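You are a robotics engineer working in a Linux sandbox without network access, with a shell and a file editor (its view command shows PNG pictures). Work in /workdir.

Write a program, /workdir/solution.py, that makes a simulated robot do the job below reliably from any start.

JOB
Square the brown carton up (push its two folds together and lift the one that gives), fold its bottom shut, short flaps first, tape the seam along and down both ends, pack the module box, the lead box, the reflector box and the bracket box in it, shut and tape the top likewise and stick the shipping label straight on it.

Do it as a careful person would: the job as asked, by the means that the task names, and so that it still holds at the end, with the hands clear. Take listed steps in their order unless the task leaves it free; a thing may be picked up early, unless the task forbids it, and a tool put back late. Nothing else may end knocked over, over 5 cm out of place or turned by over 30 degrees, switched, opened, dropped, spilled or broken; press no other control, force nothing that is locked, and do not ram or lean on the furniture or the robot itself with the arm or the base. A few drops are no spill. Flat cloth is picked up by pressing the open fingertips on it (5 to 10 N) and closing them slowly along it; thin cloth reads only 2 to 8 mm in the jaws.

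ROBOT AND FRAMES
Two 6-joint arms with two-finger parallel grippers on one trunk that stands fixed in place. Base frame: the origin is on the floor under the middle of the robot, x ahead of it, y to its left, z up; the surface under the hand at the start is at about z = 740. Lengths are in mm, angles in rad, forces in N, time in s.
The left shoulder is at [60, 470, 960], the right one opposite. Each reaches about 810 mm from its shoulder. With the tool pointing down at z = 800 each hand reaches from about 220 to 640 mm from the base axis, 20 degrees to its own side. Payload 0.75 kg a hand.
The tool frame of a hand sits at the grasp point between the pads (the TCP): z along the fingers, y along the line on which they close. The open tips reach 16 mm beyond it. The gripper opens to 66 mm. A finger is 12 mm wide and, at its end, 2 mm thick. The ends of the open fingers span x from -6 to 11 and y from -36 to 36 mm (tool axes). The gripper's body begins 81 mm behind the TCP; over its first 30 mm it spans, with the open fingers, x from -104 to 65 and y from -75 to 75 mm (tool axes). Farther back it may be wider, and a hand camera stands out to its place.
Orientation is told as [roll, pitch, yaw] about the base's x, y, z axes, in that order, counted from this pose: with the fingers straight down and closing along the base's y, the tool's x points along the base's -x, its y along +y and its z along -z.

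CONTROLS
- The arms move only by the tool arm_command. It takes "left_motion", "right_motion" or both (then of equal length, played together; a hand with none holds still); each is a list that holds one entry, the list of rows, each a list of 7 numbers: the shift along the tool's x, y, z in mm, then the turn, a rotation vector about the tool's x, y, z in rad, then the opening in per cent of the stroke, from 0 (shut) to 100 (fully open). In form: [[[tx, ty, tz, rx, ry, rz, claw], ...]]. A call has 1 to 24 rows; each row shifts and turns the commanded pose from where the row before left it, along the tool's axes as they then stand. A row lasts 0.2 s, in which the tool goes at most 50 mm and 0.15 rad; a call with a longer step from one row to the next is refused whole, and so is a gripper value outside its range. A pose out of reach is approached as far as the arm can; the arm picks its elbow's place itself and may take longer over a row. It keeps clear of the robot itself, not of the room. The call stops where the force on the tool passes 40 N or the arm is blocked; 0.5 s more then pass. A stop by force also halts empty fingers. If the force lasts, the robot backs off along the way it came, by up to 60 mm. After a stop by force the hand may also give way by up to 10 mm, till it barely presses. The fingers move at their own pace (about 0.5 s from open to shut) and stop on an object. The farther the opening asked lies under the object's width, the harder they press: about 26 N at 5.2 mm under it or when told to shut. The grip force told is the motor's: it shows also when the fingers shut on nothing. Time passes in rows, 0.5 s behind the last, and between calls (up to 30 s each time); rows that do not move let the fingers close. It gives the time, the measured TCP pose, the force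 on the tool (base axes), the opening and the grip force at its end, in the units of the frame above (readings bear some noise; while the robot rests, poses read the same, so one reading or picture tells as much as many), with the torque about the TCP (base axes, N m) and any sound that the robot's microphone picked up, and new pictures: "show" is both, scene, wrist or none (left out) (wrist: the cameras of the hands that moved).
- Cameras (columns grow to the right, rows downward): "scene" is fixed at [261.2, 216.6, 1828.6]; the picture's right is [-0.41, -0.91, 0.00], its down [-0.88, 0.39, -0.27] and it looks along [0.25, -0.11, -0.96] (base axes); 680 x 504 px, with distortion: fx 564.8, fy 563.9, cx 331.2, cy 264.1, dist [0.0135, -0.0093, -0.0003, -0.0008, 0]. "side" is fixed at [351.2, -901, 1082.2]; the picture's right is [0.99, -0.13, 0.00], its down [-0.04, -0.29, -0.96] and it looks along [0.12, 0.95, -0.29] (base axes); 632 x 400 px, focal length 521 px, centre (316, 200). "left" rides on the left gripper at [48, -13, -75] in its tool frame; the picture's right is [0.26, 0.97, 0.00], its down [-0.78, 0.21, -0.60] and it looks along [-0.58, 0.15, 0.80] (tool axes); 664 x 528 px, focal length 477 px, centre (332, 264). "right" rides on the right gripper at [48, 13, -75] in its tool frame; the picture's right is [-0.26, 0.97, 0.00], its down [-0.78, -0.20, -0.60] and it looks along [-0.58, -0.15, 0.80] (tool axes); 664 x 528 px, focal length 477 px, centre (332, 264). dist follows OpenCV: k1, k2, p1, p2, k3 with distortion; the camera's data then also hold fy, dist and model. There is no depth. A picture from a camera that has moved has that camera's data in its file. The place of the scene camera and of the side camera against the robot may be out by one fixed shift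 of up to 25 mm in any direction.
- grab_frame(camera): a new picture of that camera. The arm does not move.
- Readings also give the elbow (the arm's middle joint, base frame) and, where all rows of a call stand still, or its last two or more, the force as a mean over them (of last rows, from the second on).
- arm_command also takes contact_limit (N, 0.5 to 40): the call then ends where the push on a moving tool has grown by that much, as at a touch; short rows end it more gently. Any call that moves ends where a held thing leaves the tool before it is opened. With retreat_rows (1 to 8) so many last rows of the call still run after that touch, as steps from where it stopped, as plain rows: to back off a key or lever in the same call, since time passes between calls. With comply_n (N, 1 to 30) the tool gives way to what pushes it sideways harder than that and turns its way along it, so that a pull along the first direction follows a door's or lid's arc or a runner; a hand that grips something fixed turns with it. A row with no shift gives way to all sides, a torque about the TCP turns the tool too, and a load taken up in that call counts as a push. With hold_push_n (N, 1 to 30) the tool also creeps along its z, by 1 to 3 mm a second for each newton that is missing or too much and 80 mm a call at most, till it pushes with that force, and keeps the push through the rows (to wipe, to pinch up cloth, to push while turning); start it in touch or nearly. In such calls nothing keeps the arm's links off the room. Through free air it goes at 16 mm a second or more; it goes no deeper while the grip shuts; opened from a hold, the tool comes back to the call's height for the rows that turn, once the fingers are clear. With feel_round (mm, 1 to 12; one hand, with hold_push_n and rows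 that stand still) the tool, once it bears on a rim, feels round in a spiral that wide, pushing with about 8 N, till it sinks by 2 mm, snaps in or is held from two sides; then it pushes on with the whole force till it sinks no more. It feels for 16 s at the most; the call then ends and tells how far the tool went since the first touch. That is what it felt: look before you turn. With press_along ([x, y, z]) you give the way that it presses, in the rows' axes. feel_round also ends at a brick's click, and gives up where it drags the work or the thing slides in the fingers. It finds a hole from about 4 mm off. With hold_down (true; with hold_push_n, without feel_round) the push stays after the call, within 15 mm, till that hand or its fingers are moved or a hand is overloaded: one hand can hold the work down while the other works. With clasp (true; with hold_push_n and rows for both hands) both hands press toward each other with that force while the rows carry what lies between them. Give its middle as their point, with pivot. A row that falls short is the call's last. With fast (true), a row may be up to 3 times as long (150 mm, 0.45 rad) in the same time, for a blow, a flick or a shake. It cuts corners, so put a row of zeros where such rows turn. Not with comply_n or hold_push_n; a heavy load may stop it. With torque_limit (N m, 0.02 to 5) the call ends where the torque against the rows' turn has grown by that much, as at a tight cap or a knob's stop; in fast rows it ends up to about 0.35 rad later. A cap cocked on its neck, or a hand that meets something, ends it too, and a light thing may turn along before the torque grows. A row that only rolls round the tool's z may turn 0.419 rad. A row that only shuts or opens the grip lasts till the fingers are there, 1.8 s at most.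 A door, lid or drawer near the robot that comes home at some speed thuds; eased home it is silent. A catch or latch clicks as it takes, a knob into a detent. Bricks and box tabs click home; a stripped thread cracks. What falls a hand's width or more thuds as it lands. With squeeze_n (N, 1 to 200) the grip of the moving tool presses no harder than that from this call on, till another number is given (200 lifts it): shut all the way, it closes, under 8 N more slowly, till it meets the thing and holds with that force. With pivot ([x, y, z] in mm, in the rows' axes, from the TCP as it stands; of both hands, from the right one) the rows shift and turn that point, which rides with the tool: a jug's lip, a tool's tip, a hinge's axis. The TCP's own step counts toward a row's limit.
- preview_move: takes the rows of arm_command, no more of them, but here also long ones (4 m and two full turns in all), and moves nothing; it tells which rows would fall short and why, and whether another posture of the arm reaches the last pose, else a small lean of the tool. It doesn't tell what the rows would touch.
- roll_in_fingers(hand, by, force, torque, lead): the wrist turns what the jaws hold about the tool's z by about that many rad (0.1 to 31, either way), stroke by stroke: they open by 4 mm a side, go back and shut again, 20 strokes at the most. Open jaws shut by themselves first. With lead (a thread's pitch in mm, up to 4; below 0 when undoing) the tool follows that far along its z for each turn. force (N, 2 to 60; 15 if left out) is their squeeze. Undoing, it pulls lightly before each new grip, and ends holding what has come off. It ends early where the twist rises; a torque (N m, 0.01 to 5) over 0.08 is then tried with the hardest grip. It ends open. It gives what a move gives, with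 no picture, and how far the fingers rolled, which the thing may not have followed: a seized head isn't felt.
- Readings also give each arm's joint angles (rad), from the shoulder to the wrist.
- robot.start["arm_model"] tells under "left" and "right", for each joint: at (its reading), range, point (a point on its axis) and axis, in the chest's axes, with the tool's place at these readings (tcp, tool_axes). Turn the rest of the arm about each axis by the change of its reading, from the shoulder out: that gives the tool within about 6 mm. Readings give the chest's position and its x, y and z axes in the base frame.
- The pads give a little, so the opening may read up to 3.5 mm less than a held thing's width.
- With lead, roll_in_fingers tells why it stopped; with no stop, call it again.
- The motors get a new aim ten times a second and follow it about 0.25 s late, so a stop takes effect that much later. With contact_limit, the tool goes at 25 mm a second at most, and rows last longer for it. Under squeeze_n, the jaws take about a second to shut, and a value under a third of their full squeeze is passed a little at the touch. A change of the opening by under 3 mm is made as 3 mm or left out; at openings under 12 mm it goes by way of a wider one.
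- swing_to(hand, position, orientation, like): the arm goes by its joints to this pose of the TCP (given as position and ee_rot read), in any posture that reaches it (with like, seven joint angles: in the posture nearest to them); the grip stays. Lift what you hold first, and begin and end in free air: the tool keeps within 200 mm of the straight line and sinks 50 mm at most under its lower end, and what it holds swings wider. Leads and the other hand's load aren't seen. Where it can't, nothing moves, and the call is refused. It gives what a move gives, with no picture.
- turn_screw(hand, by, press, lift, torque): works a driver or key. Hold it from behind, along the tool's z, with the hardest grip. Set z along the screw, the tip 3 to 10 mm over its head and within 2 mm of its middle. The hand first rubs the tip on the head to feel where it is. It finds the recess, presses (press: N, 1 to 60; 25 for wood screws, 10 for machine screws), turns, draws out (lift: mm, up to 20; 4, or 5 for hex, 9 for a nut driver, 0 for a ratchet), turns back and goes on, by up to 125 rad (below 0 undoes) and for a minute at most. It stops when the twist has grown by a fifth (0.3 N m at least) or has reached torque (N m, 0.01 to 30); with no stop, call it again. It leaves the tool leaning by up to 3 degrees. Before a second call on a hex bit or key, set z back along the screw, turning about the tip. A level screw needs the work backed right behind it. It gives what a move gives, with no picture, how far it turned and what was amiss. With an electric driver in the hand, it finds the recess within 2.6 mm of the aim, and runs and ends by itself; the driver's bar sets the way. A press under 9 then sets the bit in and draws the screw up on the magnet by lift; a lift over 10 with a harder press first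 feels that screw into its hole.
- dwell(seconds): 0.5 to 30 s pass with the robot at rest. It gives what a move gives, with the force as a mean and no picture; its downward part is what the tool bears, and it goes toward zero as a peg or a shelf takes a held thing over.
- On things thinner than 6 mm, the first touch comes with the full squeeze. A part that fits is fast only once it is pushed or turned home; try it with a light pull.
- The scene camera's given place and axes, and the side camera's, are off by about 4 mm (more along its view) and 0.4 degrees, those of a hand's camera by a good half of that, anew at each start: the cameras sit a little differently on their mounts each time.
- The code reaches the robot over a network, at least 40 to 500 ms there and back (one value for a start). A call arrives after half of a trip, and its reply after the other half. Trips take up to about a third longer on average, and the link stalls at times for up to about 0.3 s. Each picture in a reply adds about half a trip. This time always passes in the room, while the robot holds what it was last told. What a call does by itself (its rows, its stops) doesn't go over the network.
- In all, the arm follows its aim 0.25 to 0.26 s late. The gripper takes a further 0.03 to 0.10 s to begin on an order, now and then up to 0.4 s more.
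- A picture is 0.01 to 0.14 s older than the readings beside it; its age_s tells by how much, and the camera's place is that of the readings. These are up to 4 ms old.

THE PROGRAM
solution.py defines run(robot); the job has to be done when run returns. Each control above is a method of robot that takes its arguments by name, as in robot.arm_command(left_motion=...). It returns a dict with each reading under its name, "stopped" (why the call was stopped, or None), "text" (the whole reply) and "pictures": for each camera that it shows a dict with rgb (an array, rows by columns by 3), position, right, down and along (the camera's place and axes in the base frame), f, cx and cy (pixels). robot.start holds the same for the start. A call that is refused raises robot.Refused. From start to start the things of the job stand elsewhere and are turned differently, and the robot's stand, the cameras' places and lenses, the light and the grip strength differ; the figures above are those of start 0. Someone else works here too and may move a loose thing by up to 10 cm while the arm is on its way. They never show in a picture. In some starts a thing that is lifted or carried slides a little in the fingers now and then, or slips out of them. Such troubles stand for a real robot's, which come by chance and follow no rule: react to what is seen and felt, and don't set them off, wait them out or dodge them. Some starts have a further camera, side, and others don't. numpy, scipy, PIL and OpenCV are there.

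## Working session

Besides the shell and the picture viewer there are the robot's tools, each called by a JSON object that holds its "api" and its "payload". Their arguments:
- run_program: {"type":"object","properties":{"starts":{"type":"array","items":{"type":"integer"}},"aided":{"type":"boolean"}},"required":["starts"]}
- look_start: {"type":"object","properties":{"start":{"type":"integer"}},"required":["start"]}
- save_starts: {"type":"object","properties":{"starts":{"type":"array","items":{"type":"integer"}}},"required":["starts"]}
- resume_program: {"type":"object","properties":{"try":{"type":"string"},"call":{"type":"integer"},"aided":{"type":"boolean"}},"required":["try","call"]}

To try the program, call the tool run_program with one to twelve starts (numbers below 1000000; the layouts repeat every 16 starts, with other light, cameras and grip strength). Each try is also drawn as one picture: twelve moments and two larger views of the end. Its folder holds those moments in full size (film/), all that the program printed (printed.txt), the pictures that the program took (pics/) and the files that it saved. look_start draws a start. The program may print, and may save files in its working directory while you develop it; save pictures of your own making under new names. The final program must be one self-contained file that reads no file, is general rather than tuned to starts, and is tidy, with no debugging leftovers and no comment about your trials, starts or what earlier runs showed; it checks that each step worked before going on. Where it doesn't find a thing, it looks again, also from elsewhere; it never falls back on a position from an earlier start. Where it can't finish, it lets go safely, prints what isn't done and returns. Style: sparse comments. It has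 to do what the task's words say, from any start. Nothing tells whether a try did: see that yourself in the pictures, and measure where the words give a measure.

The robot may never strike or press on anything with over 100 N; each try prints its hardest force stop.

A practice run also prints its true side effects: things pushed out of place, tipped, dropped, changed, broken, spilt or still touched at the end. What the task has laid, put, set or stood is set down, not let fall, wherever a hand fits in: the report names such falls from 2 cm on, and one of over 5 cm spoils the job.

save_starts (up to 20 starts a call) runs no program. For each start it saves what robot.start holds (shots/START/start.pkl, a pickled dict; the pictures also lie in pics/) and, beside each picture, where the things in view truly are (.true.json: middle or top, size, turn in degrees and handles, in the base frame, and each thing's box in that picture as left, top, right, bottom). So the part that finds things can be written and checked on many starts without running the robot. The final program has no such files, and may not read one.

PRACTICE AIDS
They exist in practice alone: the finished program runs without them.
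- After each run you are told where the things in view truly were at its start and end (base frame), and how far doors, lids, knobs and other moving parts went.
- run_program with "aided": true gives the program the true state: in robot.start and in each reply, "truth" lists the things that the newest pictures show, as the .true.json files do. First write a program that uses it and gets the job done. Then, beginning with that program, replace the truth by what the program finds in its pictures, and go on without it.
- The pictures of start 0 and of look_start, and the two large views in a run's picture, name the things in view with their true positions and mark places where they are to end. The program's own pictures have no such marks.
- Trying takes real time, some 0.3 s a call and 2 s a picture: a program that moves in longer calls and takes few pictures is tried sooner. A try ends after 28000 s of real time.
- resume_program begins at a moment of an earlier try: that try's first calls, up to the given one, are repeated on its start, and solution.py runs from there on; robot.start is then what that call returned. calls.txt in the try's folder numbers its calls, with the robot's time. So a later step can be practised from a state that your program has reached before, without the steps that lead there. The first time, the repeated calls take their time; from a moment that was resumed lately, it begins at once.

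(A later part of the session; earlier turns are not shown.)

View /workdir/tmp/mont.png

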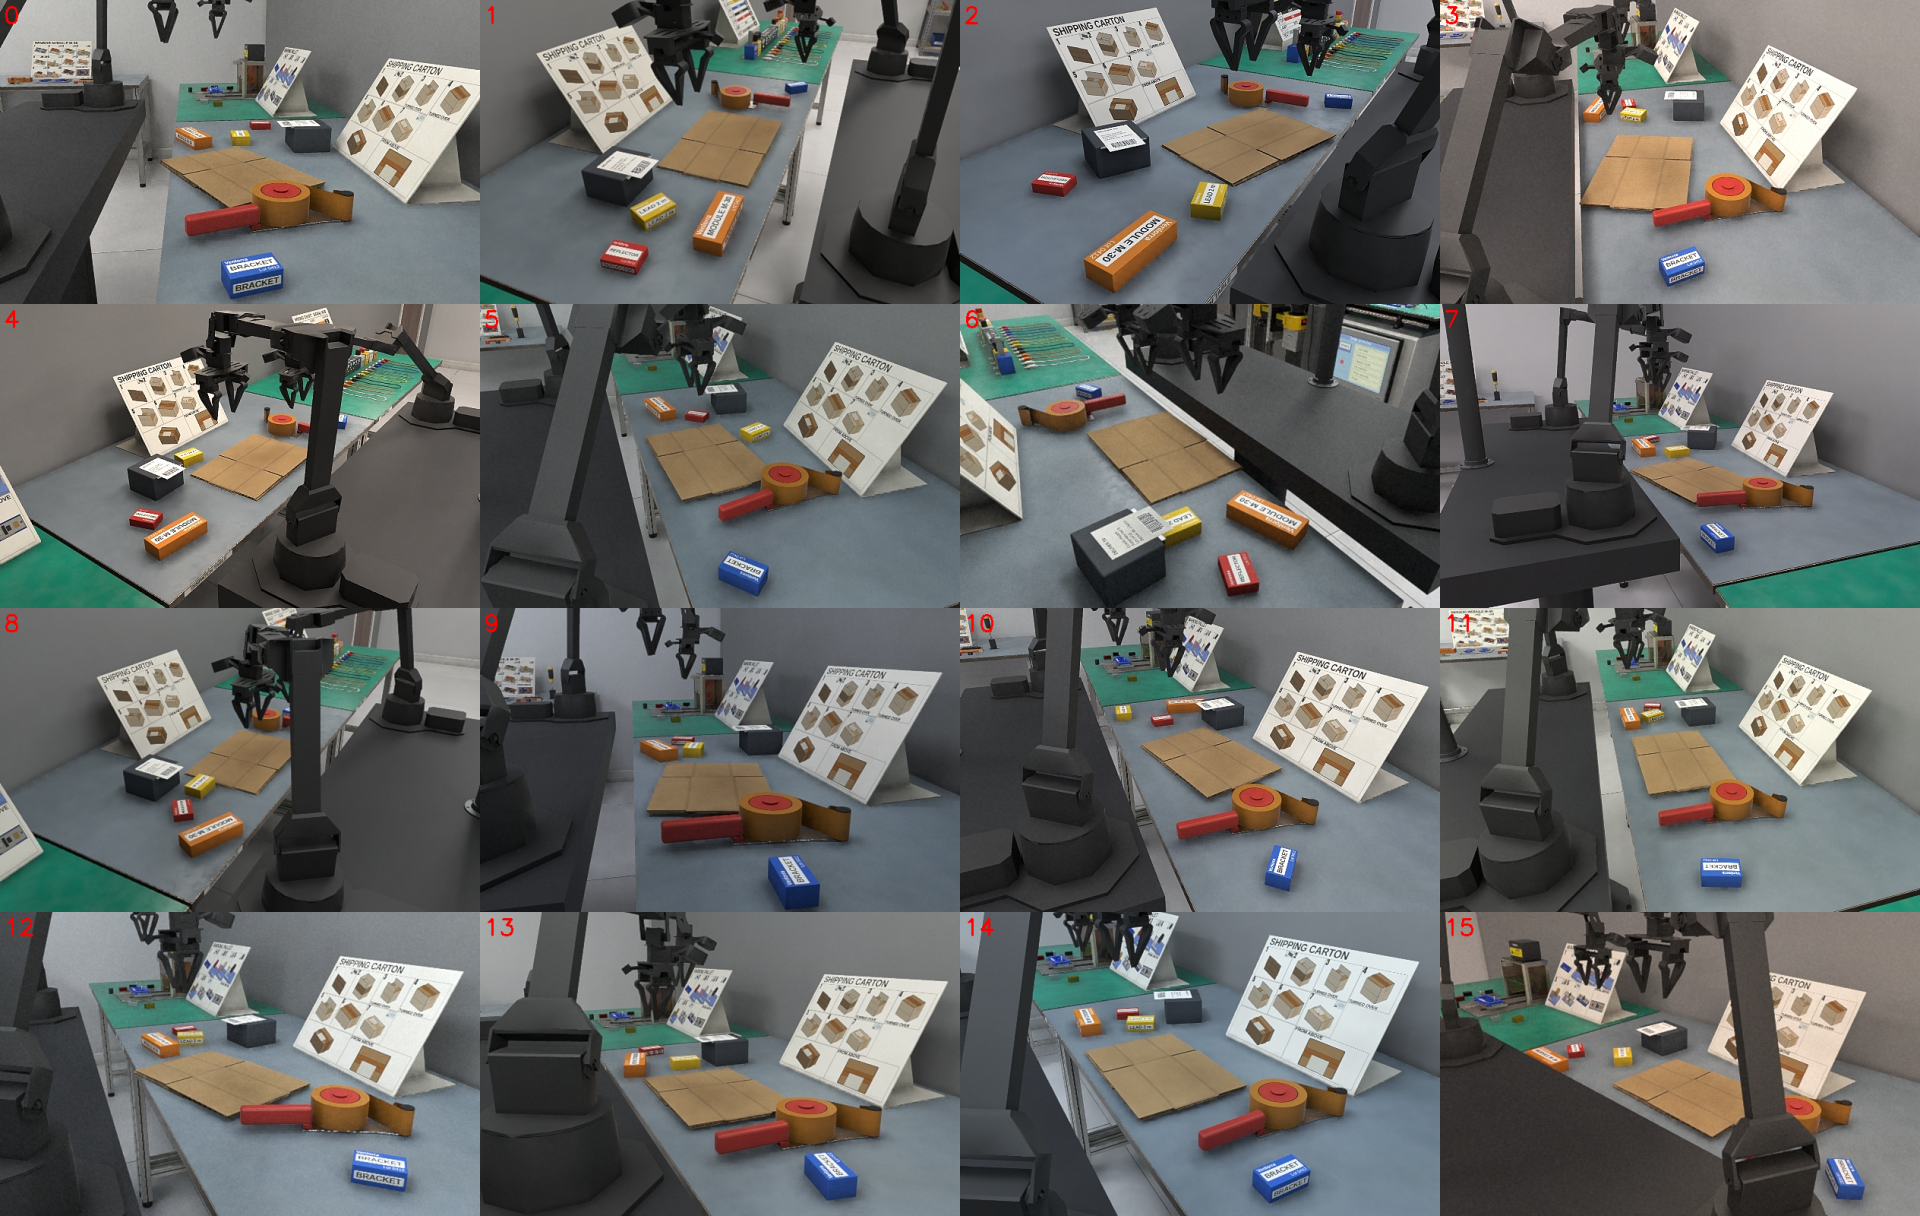

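```bash
cd /workdir; cat > solution.py <<'E'
import numpy as np, time, os
from scipy.spatial.transform import Rotation as Rot
np.set_printoptions(precision=1, suppress=True, linewidth=200)
R0 = np.diag([-1., 1, -1])
def rpy(R): return Rot.from_matrix(R @ R0).as_euler('xyz')
def unrpy(a): return Rot.from_euler('xyz', a).as_matrix() @ R0
def look_R(cam_along, cam_down, hand):
    s = 1 if hand == 'left' else -1
    a = np.array([-0.58, 0.15*s, 0.80]); d = np.array([-0.78, 0.21*s, -0.60])
    return Rot.align_vectors([cam_along, cam_down], [a, d], weights=[100, 1])[0].as_matrix()
def run(robot):
    print(os.getcwd(), os.listdir('.'), os.path.exists('/workdir/shots'))
    def look(hand, cam, at, down):
        cam = np.array(cam, float); al = np.array(at) - cam; al /= np.linalg.norm(al)
        R = look_R(al, np.array(down, float), hand)
        p = cam - R @ np.array([48, -13 if hand == 'left' else 13, -75])
        try:
            t=time.time()
            r = robot.swing_to(hand=hand, position=p.tolist(), orientation=rpy(R).tolist())
            print('want', p, np.degrees(rpy(R)), 'got', r[hand+'_position'], np.degrees(r[hand+'_ee_rot']), r[hand+'_joint angles'], r['time'], time.time()-t)
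            r = robot.grab_frame(camera=hand)
            print(time.time()-t)
        except robot.Refused as e:
            print('refused', e)
        return None
    look('right', [520, 0, 1050], [790, 0, 900], [0, 0, 1])
    look('right', [600, -60, 1020], [790, -60, 900], [0, 0, 1])
    look('right', [600, 80, 1020], [790, 80, 900], [0, 0, 1])
    look('right', [560, -210, 980], [590, -210, 770], [1, 0, 0])
    look('right', [430, -210, 1010], [490, -210, 770], [1, 0, 0])
    look('right', [560, -380, 900], [590, -210, 770], [0, 1, 0])
    look('right', [560, -50, 900], [590, -210, 770], [0, -1, 0])
    look('left', [450, 370, 920], [590, 370, 810], [1, 0, 0])
    look('left', [570, 520, 920], [590, 370, 810], [0, -1, 0])
    r = robot.arm_command(left_motion=[[[0,0,-20,0,0,0,100]]*3], show='both')
    print(r['text']); print(r.keys())
    r = robot.arm_command(left_motion=[[[0,0,0,0,0,0,100]]*3])
    print(r['left_position'])
    r = robot.arm_command(left_motion=[[[0,0,0,0,0,0,100]]*3])
    print(r['left_position'])
    r = robot.arm_command(left_motion=[[[0,0,0,0,0,0,0]]*3], show='wrist')
    print(r['left_position'])
    r = robot.preview_move(left_motion=[[[0,0,500,0,0,0,0]]])
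    print(r)
E
```

```text
(no output)
```

{"api": "run_program", "payload": {"starts": [1], "aided": true}}

```text
start 1: the program ran to its end; ended at 15 s after 18 calls; force stops 0; side effects: none; picture: runs/003_start1/film.png
truly, at the start (base frame, mm): brown carton middle [475.0, 155.0, 742.0], turned -90.0 degrees; module box middle [365.0, 415.0, 758.0], turned -88.0 degrees; brown carton inside top [430.0, 155.0, 818.0], turned -90.0 degrees; lead box middle [509.0, 433.0, 755.0], turned -116.0 degrees; reflector box middle [497.0, 560.0, 751.0], turned -174.0 degrees; bracket box middle [362.0, -408.0, 756.0], turned 43.0 degrees; shipping label middle [605.0, 370.0, 815.0], turned -90.0 degrees; brown carton back bottom flap middle [386.0, 5.0, 751.0], turned to 0.0 degrees (shut 90.0, open 0.0); brown carton back wall middle [475.0, 5.0, 751.0], turned to 178.0 degrees (shut 90.0, open 0.0); brown carton front bottom flap middle [386.0, 155.0, 742.0], turned to 0.0 degrees (shut 90.0, open 0.0); brown carton left bottom flap middle [390.0, 190.0, 748.0], turned to 0.0 degrees (shut 90.0, open 0.0); label feeder middle [631.0, 370.0, 777.0], turned -90.0 degrees; brown carton left wall middle [475.0, 190.0, 748.0], turned to 2.0 degrees (shut 90.0, open 0.0); brown carton back top flap middle [564.0, 5.0, 751.0], turned to 0.0 degrees (shut 90.0, open 0.0); red tape gun middle [504.0, -209.0, 769.0], turned 0.0 degrees; brown carton left top flap middle [560.0, 190.0, 748.0], turned to 0.0 degrees (shut 90.0, open 0.0)
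truly, at the end (base frame, mm): brown carton middle [475.0, 155.0, 742.0], turned -90.0 degrees; module box middle [365.0, 415.0, 758.0], turned -88.0 degrees; brown carton inside top [430.0, 155.0, 818.0], turned -90.0 degrees; lead box middle [509.0, 433.0, 755.0], turned -116.0 degrees; reflector box middle [497.0, 560.0, 751.0], turned -174.0 degrees; bracket box middle [362.0, -408.0, 756.0], turned 43.0 degrees; shipping label middle [605.0, 370.0, 815.0], turned -90.0 degrees; red tape gun middle [504.0, -209.0, 769.0], turned 0.0 degrees; label feeder middle [631.0, 370.0, 777.0], turned -90.0 degrees; brown carton right wall middle [475.0, -30.0, 744.0], turned to 2.0 degrees (shut 90.0, open 0.0); brown carton left top flap middle [560.0, 190.0, 748.0], turned to 0.0 degrees (shut 90.0, open 0.0); brown carton left wall middle [475.0, 190.0, 748.0], turned to 2.0 degrees (shut 90.0, open 0.0); brown carton back top flap middle [564.0, 5.0, 751.0], turned to 0.0 degrees (shut 90.0, open 0.0); brown carton back wall middle [475.0, 5.0, 751.0], turned to 178.0 degrees (shut 90.0, open 0.0); brown carton right bottom flap middle [390.0, -30.0, 744.0], turned to -0.0 degrees (shut 90.0, open 0.0); brown carton front top flap middle [564.0, 155.0, 742.0], turned to 0.0 degrees (shut 90.0, open 0.0)
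truly, parts that move: brown carton back bottom flap turns from 90 (shut) to 0 (open) degrees: 0 at the start, 0 to 0 on the way, 0 at the end; brown carton back wall turns from 90 (shut) to 0 (open) degrees: 178 at the start, 178 to 178 on the way, 178 at the end; brown carton front bottom flap turns from 90 (shut) to 0 (open) degrees: 0 at the start, 0 to 0 on the way, 0 at the end; brown carton left bottom flap turns from 90 (shut) to 0 (open) degrees: 0 at the start, 0 to 0 on the way, 0 at the end; brown carton left wall turns from 90 (shut) to 0 (open) degrees: 2 at the start, 2 to 2 on the way, 2 at the end; brown carton back top flap turns from 90 (shut) to 0 (open) degrees: 0 at the start, 0 to 0 on the way, 0 at the end; brown carton left top flap turns from 90 (shut) to 0 (open) degrees: 0 at the start, 0 to 0 on the way, 0 at the end; brown carton right wall turns from 90 (shut) to 0 (open) degrees: 2 at the start, 2 to 2 on the way, 2 at the end
88.0, 'tilt': 0, 'foot_top_z': [740.0, 776.0]}, {'name': 'brown carton inside', 'top': [430.0, 155.0, 818.0], 'size': [208.0, 138.0], 'yaw': -90.0}, {'name': 'lead box', 'centre': [509.0, 433.0, 755.0], 'size': [80.0, 55.0, 30.0], 'yaw': -116.0, 'tilt': 0, 'foot_top_z': [740.0, 770.0]}, {'name': 'reflector box', 'centre': [497.0, 560.0, 751.0], 'size': [70.0, 52.0, 22.0], 'yaw': -174.0, 'tilt': 0, 'foot_top_z': [740.0, 762.0]}, {'name': 'bracket box', 'centre': [362.0, -408.0, 756.0], 'size': [76.0, 44.0, 32.0], 'yaw': 43.0, 'tilt': 0, 'foot_top_z': [740.0, 772.0]}, {'name': 'shipping label', 'centre': [605.0, 370.0, 815.0], 'size': [76.0, 114.0, 0.0], 'yaw': -90.0, 'tilt': 0, 'foot_top_z': [814.0, 816.0]}, {'name': 'red tape gun', 'centre': [504.0, -209.0, 769.0], 'size': [307.0, 125.0, 58.0], 'yaw': 0.0, 'tilt': 0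, 'foot_top_z': [740.0, 798.0], 'handles': [[410.0, -227.0, 769.0]]}, {'name': 'label feeder', 'centre': [631.0, 370.0, 777.0], 'size': [120.0, 118.0, 75.0], 'yaw': -90.0, 'tilt': 0, 'foot_top_z': [740.0, 815.0]}, {'name': 'brown carton right wall', 'centre': [475.0, -30.0, 744.0], 'moves': 'turns', 'axis': [-1.0, 0.0, 0.0], 'pivot': [475.0, 45.0, 743.0], 'now': 2.0, 'shut_open': [90.0, 0.0]}, {'name': 'brown carton left top flap', 'centre': [560.0, 190.0, 748.0], 'handles': [[590.0, 190.0, 748.0]], 'moves': 'turns', 'axis': [0.0, 1.0, -0.03], 'pivot': [522.0, 190.0, 748.0], 'now': 0.0, 'shut_open': [90.0, 0.0]}, {'name': 'brown carton left wall', 'centre': [475.0, 190.0, 748.0], 'moves': 'turns', 'axis': [-1.0, 0.0, 0.0], 'pivot': [475.0, 115.0, 749.0], 'now': 2.0, 'shut_open': [90.0, 0.0]}, {'name': 'brown carton back top flap', 'centre': [564.0, 5.0, 751.0], 'handles': [[594.0, 5.0, 751.0]], 'moves': 'turns', 'axis': [0.0, 1.0, 0.0], 'pivot': [526.0, 5.0, 751.0], 'now': 0.0, 'shut_open': [90.0, 0.0]}, {'name': 'brown carton back wall', 'centre': [475.0, 5.0, 751.0], 'moves': 'turns', 'axis': [-1.0, 0.0, 0.0], 'pivot': [475.0, -105.0, 749.0], 'now': 178.0, 'shut_open': [90.0, 0.0]}, {'name': 'brown carton right bottom flap', 'centre': [390.0, -30.0, 744.0], 'handles': [[360.0, -6.0, 744.0]], 'moves': 'turns', 'axis': [0.0, 1.0, -0.03], 'pivot': [428.0, -30.0, 744.0], 'now': -0.0, 'shut_open': [90.0, 0.0]}, {'name': 'brown carton front top flap', 'centre': [564.0, 155.0, 742.0], 'handles': [[594.0, 155.0, 742.0]], 'moves': 'turns', 'axis': [0.0, -1.0, 0.0], 'pivot': [526.0, 155.0, 742.0], 'now': 0.0, 'shut_open': [90.0, 0.0]}], 'pictures': {}}
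```

```bash
cd /workdir; ls -R runs/003_start1 | head -60; cut -c1-400 runs/003_start1/printed.txt; cat runs/003_start1/calls.txt | cut -c1-200
```

```text
runs/003_start1:
calls.txt
film
film.png
pics
printed.txt
solution.py

runs/003_start1/film:
00_0s.png
01_0s.png
02_7s.png
03_7s.png
04_7s.png
05_7s.png
06_11s.png
07_11s.png
08_11s.png
09_11s.png
10_15s.png
11_15s.png

runs/003_start1/pics:
000_left.json
000_left.png
000_right.json
000_right.png
000_scene.json
000_scene.png
000_side.json
000_side.png
006_right.json
006_right.png
008_right.json
008_right.png
012_left.json
012_left.png
014_left.json
014_left.png
015_left.json
015_left.png
015_scene.json
015_scene.png
018_left.json
018_left.png
/workdir/runs/003_start1 ['.link', 'solution.py', 'printed.txt', 'pics'] True
refused it found no way there; nothing moved
refused it found no way there; nothing moved
refused it found no way there; nothing moved
refused it found no way there; nothing moved
want [ 446.6 -210.6  921.6] [ 5.9 22.2 16.1] got [448.2, -209.7, 919.3] [ 5.5 21.8 15.7] [0.513, 0.691, 0.0, 1.044, 0.185, 1.752, 0.258] 2.1 0.6580381393432617
1.3264949321746826
want [ 574.1 -313.   841.6] [-16.8 -10.3 108. ] got [567.7, -313.5, 817.2] [-14.  -10.4 107.6] [0.227, 0.646, 0.0, 1.471, 0.271, 0.81, -1.796] 4.6 1.0153944492340088
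1.6789324283599854
refused it found no way there; nothing moved
want [517.  370.6 859.9] [  4.1 -14.  -15.3] got [516.0, 371.8, 858.9] [  3.8 -13.6 -14.8] [0.239, 0.384, 0.0, 1.763, -0.091, 0.759, 0.047] 6.6 0.7184062004089355
1.6021618843078613
want [581.  451.5 862.7] [  14.6  -12.4 -107.9] got [577.0, 450.3, 856.3] [  13.8  -12.6 -107.8] [-0.073, 0.588, 0.0, 1.435, 0.346, 0.998, -2.1] 9.3 1.1022953987121582
1.9568207263946533
time: 10.8
left_position: [564.5, 466.8, 892.0]
left_ee_rot: [0.208, -0.239, -1.878]
left_contact_force: [0.2, -0.6, -4.8]
left_ft_torque: [-0.01, -0.19, 0.07]
left_gripper_width: 65.9
left_gripper_force: 0.0
left_joint angles: [-0.112, 0.525, 0.0, 1.412, 0.333, 1.127, -2.096]
left_elbow: [261.0, 491.9, 1189.9]
right_position: [567.1, -313.9, 817.7]
right_ee_rot: [-0.246, -0.181, 1.878]
right_contact_force: [7.1, 1.8, -2.6]
right_ft_torque: [-0.06, 0.12, 0.03]
right_gripper_width: 65.9
right_gripper_force: 0.0
right_joint angles: [0.225, 0.642, 0.0, 1.475, 0.271, 0.808, -1.798]
right_elbow: [281.8, -419.1, 1164.1]
left joints allow a turn about the tool's z of: [0.873, -5.061]
chest position: [0.1, -0.1, 960.0]
chest axes: [[1.0, 0.0, 0.0], [0.0, 1.0, 0.0], [0.0, 0.0, 1.0]]
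dict_keys(['stopped', 'text', 'time', 'left_position', 'left_ee_rot', 'left_contact_force', 'left_ft_torque', 'left_gripper_width', 'left_gripper_force', 'left_joint angles', 'left_elbow', 'right_position', 'right_ee_rot', 'right_contact_force', 'right_ft_torque', 'right_gripper_width', 'right_gripper_force', 'right_joint angles', 'right_elbow', "left joints allow a turn about the tool's z of", 'c
[564.3, 467.0, 892.9]
[564.7, 467.0, 893.6]
[565.1, 468.5, 894.1]
{'stopped': None, 'text': 'left hand would fall short: row 1 (row 1: joint 2 at its end (1 is at the shoulder); short by 189.0 mm and 0.0 rad; no clear posture reaches the last pose from here)', 'left hand would fall short': 'row 1 (row 1: joint 2 at its end (1 is at the shoulder); short by 189.0 mm and 0.0 rad; no clear posture reaches the last pose from here)', 'truth': [{'name': 'brown carton',
1 2.1 s swing_to
2 2.2 s grab_frame
3 4.6 s swing_to
4 4.8 s grab_frame
5 6.6 s swing_to
6 6.7 s grab_frame
7 9.3 s swing_to
8 9.5 s grab_frame
9 10.8 s arm_command
10 12.2 s arm_command
11 13.4 s arm_command
12 15.0 s arm_command
13 15.2 s preview_move
```

```bash
cd /workdir; cat > tmp/m.py <<'E'
import sys, cv2, numpy as np, glob
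# usage: m.py cols scale files...
cols=int(sys.argv[1]); sc=float(sys.argv[2]); fs=sys.argv[3:]
ims=[]
for f in fs:
    crop=None
    if ':' in f: f,c=f.split(':'); crop=[int(v) for v in c.split(',')]
    im=cv2.imread(f)
    if crop: im=im[crop[1]:crop[3],crop[0]:crop[2]]
    im=cv2.resize(im,None,fx=sc,fy=sc,interpolation=cv2.INTER_AREA if sc<1 else cv2.INTER_CUBIC)
    cv2.putText(im,f.split('/')[-1][:-4],(3,14),0,0.5,(0,255,255),1)
    ims.append(im)
H=max(i.shape[0] for i in ims); W=max(i.shape[1] for i in ims)
ims=[cv2.copyMakeBorder(i,0,H-i.shape[0],0,W-i.shape[1],0) for i in ims]
while len(ims)%cols: ims.append(np.zeros_like(ims[0]))
cv2.imwrite('/workdir/tmp/m.png',np.vstack([np.hstack(ims[i:i+cols]) for i in range(0,len(ims),cols)]))
E
P=runs/003_start1/pics; python3 tmp/m.py 3 1 $P/006_right.png $P/008_right.png $P/012_left.png $P/014_left.png $P/018_left.png $P/015_scene.png
```

```text
(no output)
```

View /workdir/tmp/m.png

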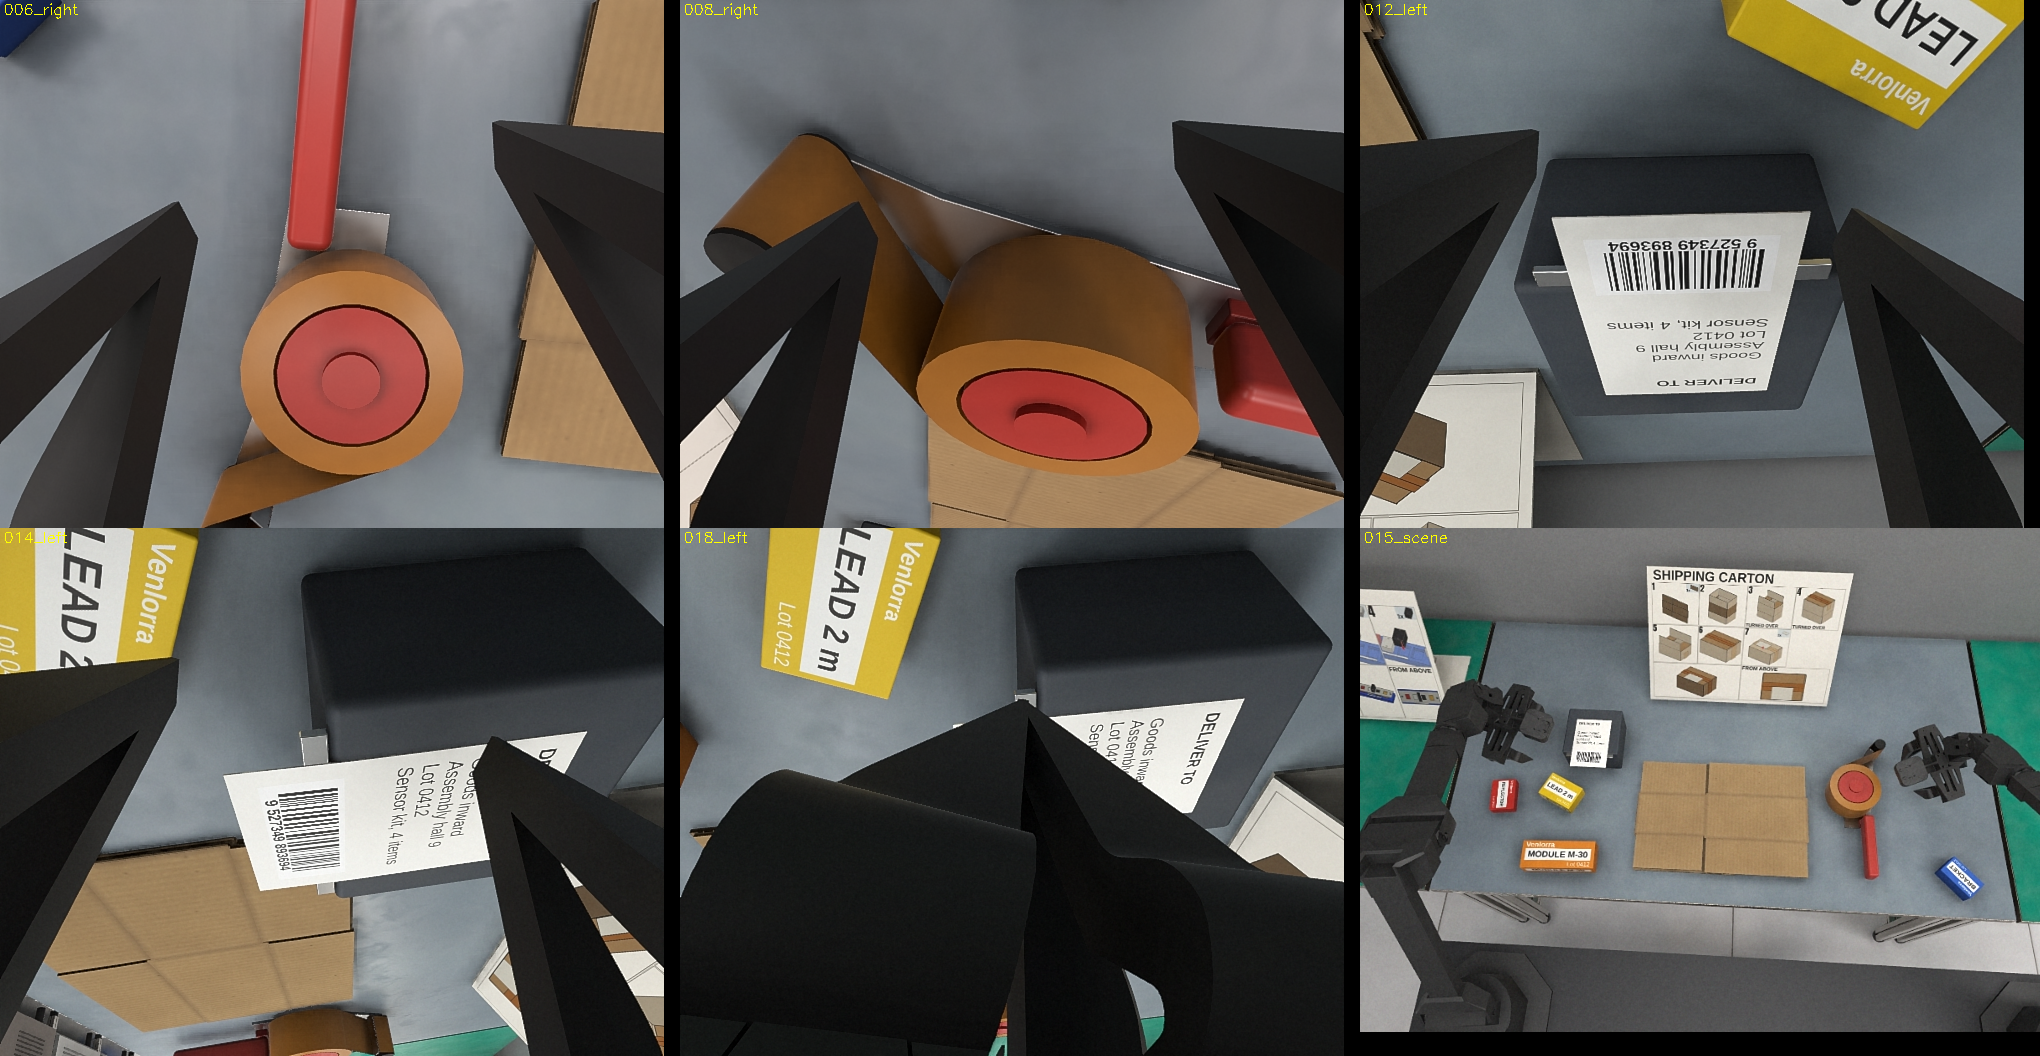

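```bash
cd /workdir; mkdir -p src; cat > src/kin.py <<'E'
import numpy as np
from scipy.spatial.transform import Rotation as Rot
np.set_printoptions(precision=1, suppress=True, linewidth=200)
R0 = np.diag([-1., 1, -1])
def rpy(R): return Rot.from_matrix(R @ R0).as_euler('xyz')
def unrpy(a): return Rot.from_euler('xyz', a).as_matrix() @ R0
def Rx(a): c, s = np.cos(a), np.sin(a); return np.array([[1, 0, 0], [0, c, -s], [0, s, c]])
def Ry(a): c, s = np.cos(a), np.sin(a); return np.array([[c, 0, s], [0, 1, 0], [-s, 0, c]])
def Rz(a): c, s = np.cos(a), np.sin(a); return np.array([[c, -s, 0], [s, c, 0], [0, 0, 1]])
SIDE = {'left': 1, 'right': -1}
UP, FORE, HAND, OFF = 305.9, 300.0, 199.7, 0.1974
LO = np.array([-3.054, -1.815, 0.035, -3.054, -1.832, -3.054]); HI = np.array([3.054, 1.221, 3.106, 3.054, 2.199, 3.054])
def fk(hand, q):
    m = -SIDE[hand]
    S = np.array([60, 470. * SIDE[hand], 960])
    A = Rz(m * q[0])
    E = S + A @ Ry(q[1] + OFF) @ [0, 0, UP]
    B = A @ Ry(q[1] + q[2])
    W = E + B @ [0, 0, FORE]
    R = B @ Rz(m * q[3]) @ Ry(q[4]) @ Rz(m * q[5])
    return W + R[:, 2] * HAND, R, E, W
def ik(hand, p, R):
    m = -SIDE[hand]
    d = p - R[:, 2] * HAND - [60, 470. * SIDE[hand], 960]
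    r = np.hypot(d[0], d[1]); L = np.hypot(r, d[2])
    c = (L * L - UP * UP - FORE * FORE) / (2 * UP * FORE)
    if abs(c) > 1: return []
    e = np.arccos(c)
    a = np.arctan2(r, d[2]) - np.arctan2(FORE * np.sin(e), UP + FORE * c)
    yaw = np.arctan2(d[1], d[0])
    M = (Rz(yaw) @ Ry(a + e)).T @ R
    out = []
    for s in (1, -1):
        q = np.array([m * yaw, a - OFF, e + OFF, m * np.arctan2(s * M[1, 2], s * M[0, 2]), s * np.arccos(np.clip(M[2, 2], -1, 1)), m * np.arctan2(s * M[2, 1], -s * M[2, 0])])
        out.append(q)
    return out
def margin(q): return min((q - LO).min(), (HI - q).min())
def look_R(cam_along, cam_down, hand):
    s = SIDE[hand]
    a = np.array([-0.58, 0.15*s, 0.80]); d = np.array([-0.78, 0.21*s, -0.60])
    return Rot.align_vectors([cam_along, cam_down], [a, d], weights=[100, 1])[0].as_matrix()
def look_pose(hand, cam, at, down):
    cam = np.array(cam, float); al = np.array(at) - cam; al /= np.linalg.norm(al)
    R = look_R(al, np.array(down, float), hand)
    return cam - R @ np.array([48, -13*SIDE[hand], -75]), R
E
cat > tmp/t.py <<'E'
import sys; sys.path.insert(0,'/workdir/src')
from kin import *
np.set_printoptions(precision=3)
for h,q in [('left',[-0.112, 0.525, 1.412, 0.333, 1.127, -2.096]),('right',[0.225, 0.642,  1.475, 0.271, 0.808, -1.798])]:
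    p,R,E,W=fk(h,q); print(p,rpy(R),E, ik(h,p,R))
for h,a in [('right',([540,-120,1020],[790,-60,900],[0,0,1])),('left',([560,150,1020],[790,100,900],[0,0,1])),('right',([600,-120,960],[760,-80,800],[0,0,1])),('right',([640,-230,930],[630,-230,770],[1,0,0])),('right',([640,-230,930],[630,-230,770],[0,1,0])),('right',([690,-330,880],[630,-230,770],[-.5,1,0])),('right',([700,-230,900],[630,-230,770],[0,1,0])),('right',([660,-150,880],[630,-230,770],[1,0,0])),('right',([660,-150,880],[630,-230,770],[0,1,0]))]:
    p,R=look_pose(h,*a); print(p,[ (q,round(margin(q),2)) for q in ik(h,p,R)])
E
python3 tmp/t.py
```

```text
[564.84  467.454 892.222] [ 0.208 -0.239 -1.877] [ 260.99   492.605 1189.493] [array([-0.112,  0.525,  1.412,  0.333,  1.127, -2.096]), array([-0.112,  0.525,  1.412, -2.809, -1.127,  1.046])]
[ 567.695 -314.156  817.948] [-0.246 -0.18   1.879] [ 281.925 -419.207 1164.314] [array([ 0.225,  0.642,  1.475,  0.271,  0.808, -1.798]), array([ 0.225,  0.642,  1.475, -2.871, -0.808,  1.344])]
[ 617.361 -102.059  977.675] []
[636.257 134.045 974.963] []
[ 659.673 -105.709  894.176] []
[ 629.316 -230.609  840.65 ] []
[ 635.003 -235.145  840.297] []
[ 658.434 -277.487  814.091] []
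[ 657.943 -235.145  820.61 ] []
[ 635.811 -201.472  810.261] []
[ 641.931 -205.407  811.432] []
```

```bash
cd /workdir; cat > tmp/e1.py <<'E'
import time
def run(robot):
    st = {}
    def swing(h, p, R):
        r = robot.swing_to(hand=h, position=list(map(float,p)), orientation=rpy(R).tolist())
        st[h] = (np.array(p, float), R); rep(h, r, 'swing'); return r
    def rep(h, r, tag):
        p, R = st[h]
        q = np.delete(r[h+'_joint angles'], 2)
        qs = ik(h, p, R); qc = min(qs, key=lambda a: abs(a-q).sum()) if qs else q
        print(tag, 't', r['time'], 'cmd', p, 'err', np.array(r[h+'_position'])-p, 'rot', np.degrees(Rot.from_matrix(unrpy(r[h+'_ee_rot']) @ R.T).as_rotvec()), 'dq', np.degrees(q-qc), 'F', r[h+'_contact_force'], r['stopped'])
    def rel(h, d, n=2, **k):
        p, R = st[h]; d = np.array(d, float)
        r = robot.arm_command(**{h+'_motion': [[list(R.T @ d / n) + [0, 0, 0, 100]] * n]}, **k)
        st[h] = (p + d, R); rep(h, r, str(d)); return r
    h = 'right'
    swing(h, [450, -100, 900], R0)
    for d in [[0,0,0]]*3+[[0,0,40]]+[[0,0,0]]*3+[[0,0,-5]]*6+[[0,0,-40],[0,0,0],[0,0,0]]+[[0,0,5]]*6+[[40,0,0],[-5,0,0],[-5,0,0],[-5,0,0],[-40,0,0],[0,40,0],[0,-5,0],[0,-5,0],[0,-5,0],[0,-80,0]]:
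        rel(h, d)
    r = robot.dwell(seconds=5); rep(h, r, 'dwell')
    rel(h, [0,0,40])
    r = robot.dwell(seconds=5); rep(h, r, 'dwell')
    r = robot.dwell(seconds=10); rep(h, r, 'dwell')
    rel(h, [0,0,-100], 4)
    rel(h, [0,0,-120], 20, contact_limit=6)
    rel(h, [0,0,0]); rel(h, [0,0,0]); rel(h, [0,0,40]); rel(h, [0,0,0])
    print(r['text'])
    for hh,a in [('right',([480,-160,1000],[790,-60,900],[0,0,1])),('left',([520,230,1000],[790,100,900],[0,0,1])),('right',([540,-160,900],[790,-60,830],[0,0,1]))]:
        p,R=look_pose(hh,*a)
        if hh=='right': rel(h,[0,0,100],3)
        try:
            swing(hh,p,R); robot.grab_frame(camera=hh)
        except robot.Refused as e: print(e, ik(hh,p,R))
E
cat src/kin.py tmp/e1.py > solution.py
```

```text
(no output)
```

{"api": "run_program", "payload": {"starts": [1]}}

```text
start 1: the program ran to its end; ended at 76 s after 51 calls; force stops 0; side effects: none; picture: runs/004_start1/film.png
truly, at the start (base frame, mm): brown carton middle [475.0, 155.0, 742.0], turned -90.0 degrees; module box middle [365.0, 415.0, 758.0], turned -88.0 degrees; brown carton inside top [430.0, 155.0, 818.0], turned -90.0 degrees; lead box middle [509.0, 433.0, 755.0], turned -116.0 degrees; reflector box middle [497.0, 560.0, 751.0], turned -174.0 degrees; bracket box middle [362.0, -408.0, 756.0], turned 43.0 degrees; shipping label middle [605.0, 370.0, 815.0], turned -90.0 degrees; brown carton back bottom flap middle [386.0, 5.0, 751.0], turned to 0.0 degrees (shut 90.0, open 0.0); brown carton back wall middle [475.0, 5.0, 751.0], turned to 178.0 degrees (shut 90.0, open 0.0); brown carton front bottom flap middle [386.0, 155.0, 742.0], turned to 0.0 degrees (shut 90.0, open 0.0); brown carton left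 bottom flap middle [390.0, 190.0, 748.0], turned to 0.0 degrees (shut 90.0, open 0.0); label feeder middle [631.0, 370.0, 777.0], turned -90.0 degrees; brown carton left wall middle [475.0, 190.0, 748.0], turned to 2.0 degrees (shut 90.0, open 0.0); brown carton back top flap middle [564.0, 5.0, 751.0], turned to 0.0 degrees (shut 90.0, open 0.0); red tape gun middle [504.0, -209.0, 769.0], turned 0.0 degrees; brown carton left top flap middle [560.0, 190.0, 748.0], turned to 0.0 degrees (shut 90.0, open 0.0)
truly, at the end (base frame, mm): brown carton middle [475.0, 155.0, 742.0], turned -90.0 degrees; module box middle [365.0, 415.0, 758.0], turned -88.0 degrees; brown carton inside top [430.0, 155.0, 818.0], turned -90.0 degrees; lead box middle [509.0, 433.0, 755.0], turned -116.0 degrees; reflector box middle [497.0, 560.0, 751.0], turned -174.0 degrees; bracket box middle [362.0, -408.0, 756.0], turned 43.0 degrees; shipping label middle [605.0, 370.0, 815.0], turned -90.0 degrees; red tape gun middle [504.0, -209.0, 769.0], turned 0.0 degrees; brown carton back top flap middle [564.0, 5.0, 751.0], turned to 0.0 degrees (shut 90.0, open 0.0); brown carton left top flap middle [560.0, 190.0, 748.0], turned to 0.0 degrees (shut 90.0, open 0.0); brown carton front top flap middle [564.0, 155.0, 742.0], turned to 0.0 degrees (shut 90.0, open 0.0); brown carton back wall middle [475.0, 5.0, 751.0], turned to 178.0 degrees (shut 90.0, open 0.0); brown carton left wall middle [475.0, 190.0, 748.0], turned to 2.0 degrees (shut 90.0, open 0.0); label feeder middle [631.0, 370.0, 777.0], turned -90.0 degrees; brown carton back bottom flap middle [386.0, 5.0, 751.0], turned to 0.0 degrees (shut 90.0, open 0.0); brown carton left bottom flap middle [390.0, 190.0, 748.0],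 turned to 0.0 degrees (shut 90.0, open 0.0)
truly, parts that move: brown carton back bottom flap turns from 90 (shut) to 0 (open) degrees: 0 at the start, 0 to 0 on the way, 0 at the end; brown carton back wall turns from 90 (shut) to 0 (open) degrees: 178 at the start, 178 to 178 on the way, 178 at the end; brown carton front bottom flap turns from 90 (shut) to 0 (open) degrees: 0 at the start, 0 to 0 on the way, 0 at the end; brown carton left bottom flap turns from 90 (shut) to 0 (open) degrees: 0 at the start, 0 to 0 on the way, 0 at the end; brown carton left wall turns from 90 (shut) to 0 (open) degrees: 2 at the start, 2 to 2 on the way, 2 at the end; brown carton back top flap turns from 90 (shut) to 0 (open) degrees: 0 at the start, 0 to 0 on the way, 0 at the end; brown carton left top flap turns from 90 (shut) to 0 (open) degrees: 0 at the start, 0 to 0 on the way, 0 at the end; brown carton front top flap turns from 90 (shut) to 0 (open) degrees: 0 at the start, 0 to 0 on the way, 0 at the end
0.2 -2. ] rot [-0.3  0.3  0.1] dq [ 0.1  0.4 -0.2  0.   0.3 -0. ] F [2.7, 1.5, 2.5] None
[   0.    0. -120.] t 63.6 cmd [ 435. -155.  720.] err [-1.4  0.4 39.5] rot [-0.1  0.3  0.4] dq [ 0.1 -4.8  0.4  0.2  4.7 -0.4] F [-1.6, -0.9, 2.5] stopped in row 15 (right hand): the force on the tool changed by as much as was asked; the commanded pose now lies on the row's line, as far along as the tool got
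[0. 0. 0.] t 64.6 cmd [ 435. -155.  720.] err [-1.4  0.4 39.6] rot [-0.1  0.3  0.4] dq [ 0.1 -4.8  0.4  0.2  4.7 -0.4] F [-0.4, -1.2, 1.4] None
[0. 0. 0.] t 65.7 cmd [ 435. -155.  720.] err [-1.4  0.3 39.6] rot [-0.1  0.3  0.4] dq [ 0.1 -4.8  0.4  0.2  4.7 -0.4] F [-1.6, -0.5, 1.9] None
[ 0.  0. 40.] t 66.7 cmd [ 435. -155.  760.] err [-5.5 -4.2 25.8] rot [-1.1  1.5  0.2] dq [-0.  -2.8 -0.1  0.2  4.9 -0.3] F [-0.9, -1.4, -4.3] None
[0. 0. 0.] t 67.8 cmd [ 435. -155.  760.] err [-5.5 -4.2 26.3] rot [-1.1  1.5  0.2] dq [ 0.1 -3.  -0.3  0.2  5.1 -0.3] F [-1.2, 0.2, -3.9] None
time: 57.9
left_position: [420.8, 426.0, 1040.1]
left_ee_rot: [0.007, 0.01, -0.002]
left_contact_force: [-0.5, -0.7, -0.1]
left_mean force: [-0.18, -0.01, -0.09]
left_ft_torque: [0.0, -0.06, 0.0]
left_gripper_width: 65.9
left_gripper_force: 0.2
left_joint angles: [0.124, 0.023, 0.0, 1.611, -0.005, 1.518, 0.12]
left_elbow: [126.0, 462.1, 1259.1]
right_position: [433.9, -156.9, 919.4]
right_ee_rot: [-0.03, 0.031, -0.002]
right_contact_force: [1.9, 2.6, -1.6]
right_mean force: [2.07, 1.76, -2.54]
right_ft_torque: [0.1, -0.07, 0.0]
right_gripper_width: 65.9
right_gripper_force: 0.1
right_joint angles: [0.698, 0.536, 0.0, 1.267, -0.002, 1.382, 0.698]
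right_elbow: [217.0, -339.0, 1188.0]
chest position: [0.1, -0.1, 960.0]
chest axes: [[1.0, 0.0, 0.0], [0.0, 1.0, 0.0], [0.0, 0.0, 1.0]]
[  0.   0. 100.] t 69.0 cmd [ 435. -155.  860.] err [-4.3 -2.7 22.1] rot [-1.2  1.6  0.2] dq [ 0.1 -1.2 -2.4  0.1  5.5 -0.2] F [-1.3, -0.8, -4.2] None
swing t 70.4 cmd [ 560.6 -134.6  969. ] err [ -5.5  -1.7 -33.8] rot [-2.   3.5 -0.3] dq [ 0.1  2.7  0.6  0.7  0.8 -0. ] F [-1.9, -1.2, -3.8] None
swing t 72.4 cmd [595.7 194.2 966.9] err [-4.3  3.  -9. ] rot [0.6 1.4 0.3] dq [-0.   0.2  0.8 -0.   0.5  0.2] F [-8.3, 4.3, -0.4] None
[  0.   0. 100.] t 73.8 cmd [ 560.6 -134.6 1069. ] err [  0.3   0.4 -34.6] rot [-1.8  2.7 -0.1] dq [-0.   2.2  1.8  0.1 -0.6  0.2] F [-1.8, -1.8, -4.7] None
swing t 75.3 cmd [ 619.8 -128.7  872.6] err [-1.6 -0.1 -4.5] rot [-0.5  0.6 -0. ] dq [ 0.1  0.4 -0.2  0.1  0.5 -0. ] F [2.7, 2.8, 3.3] None
```

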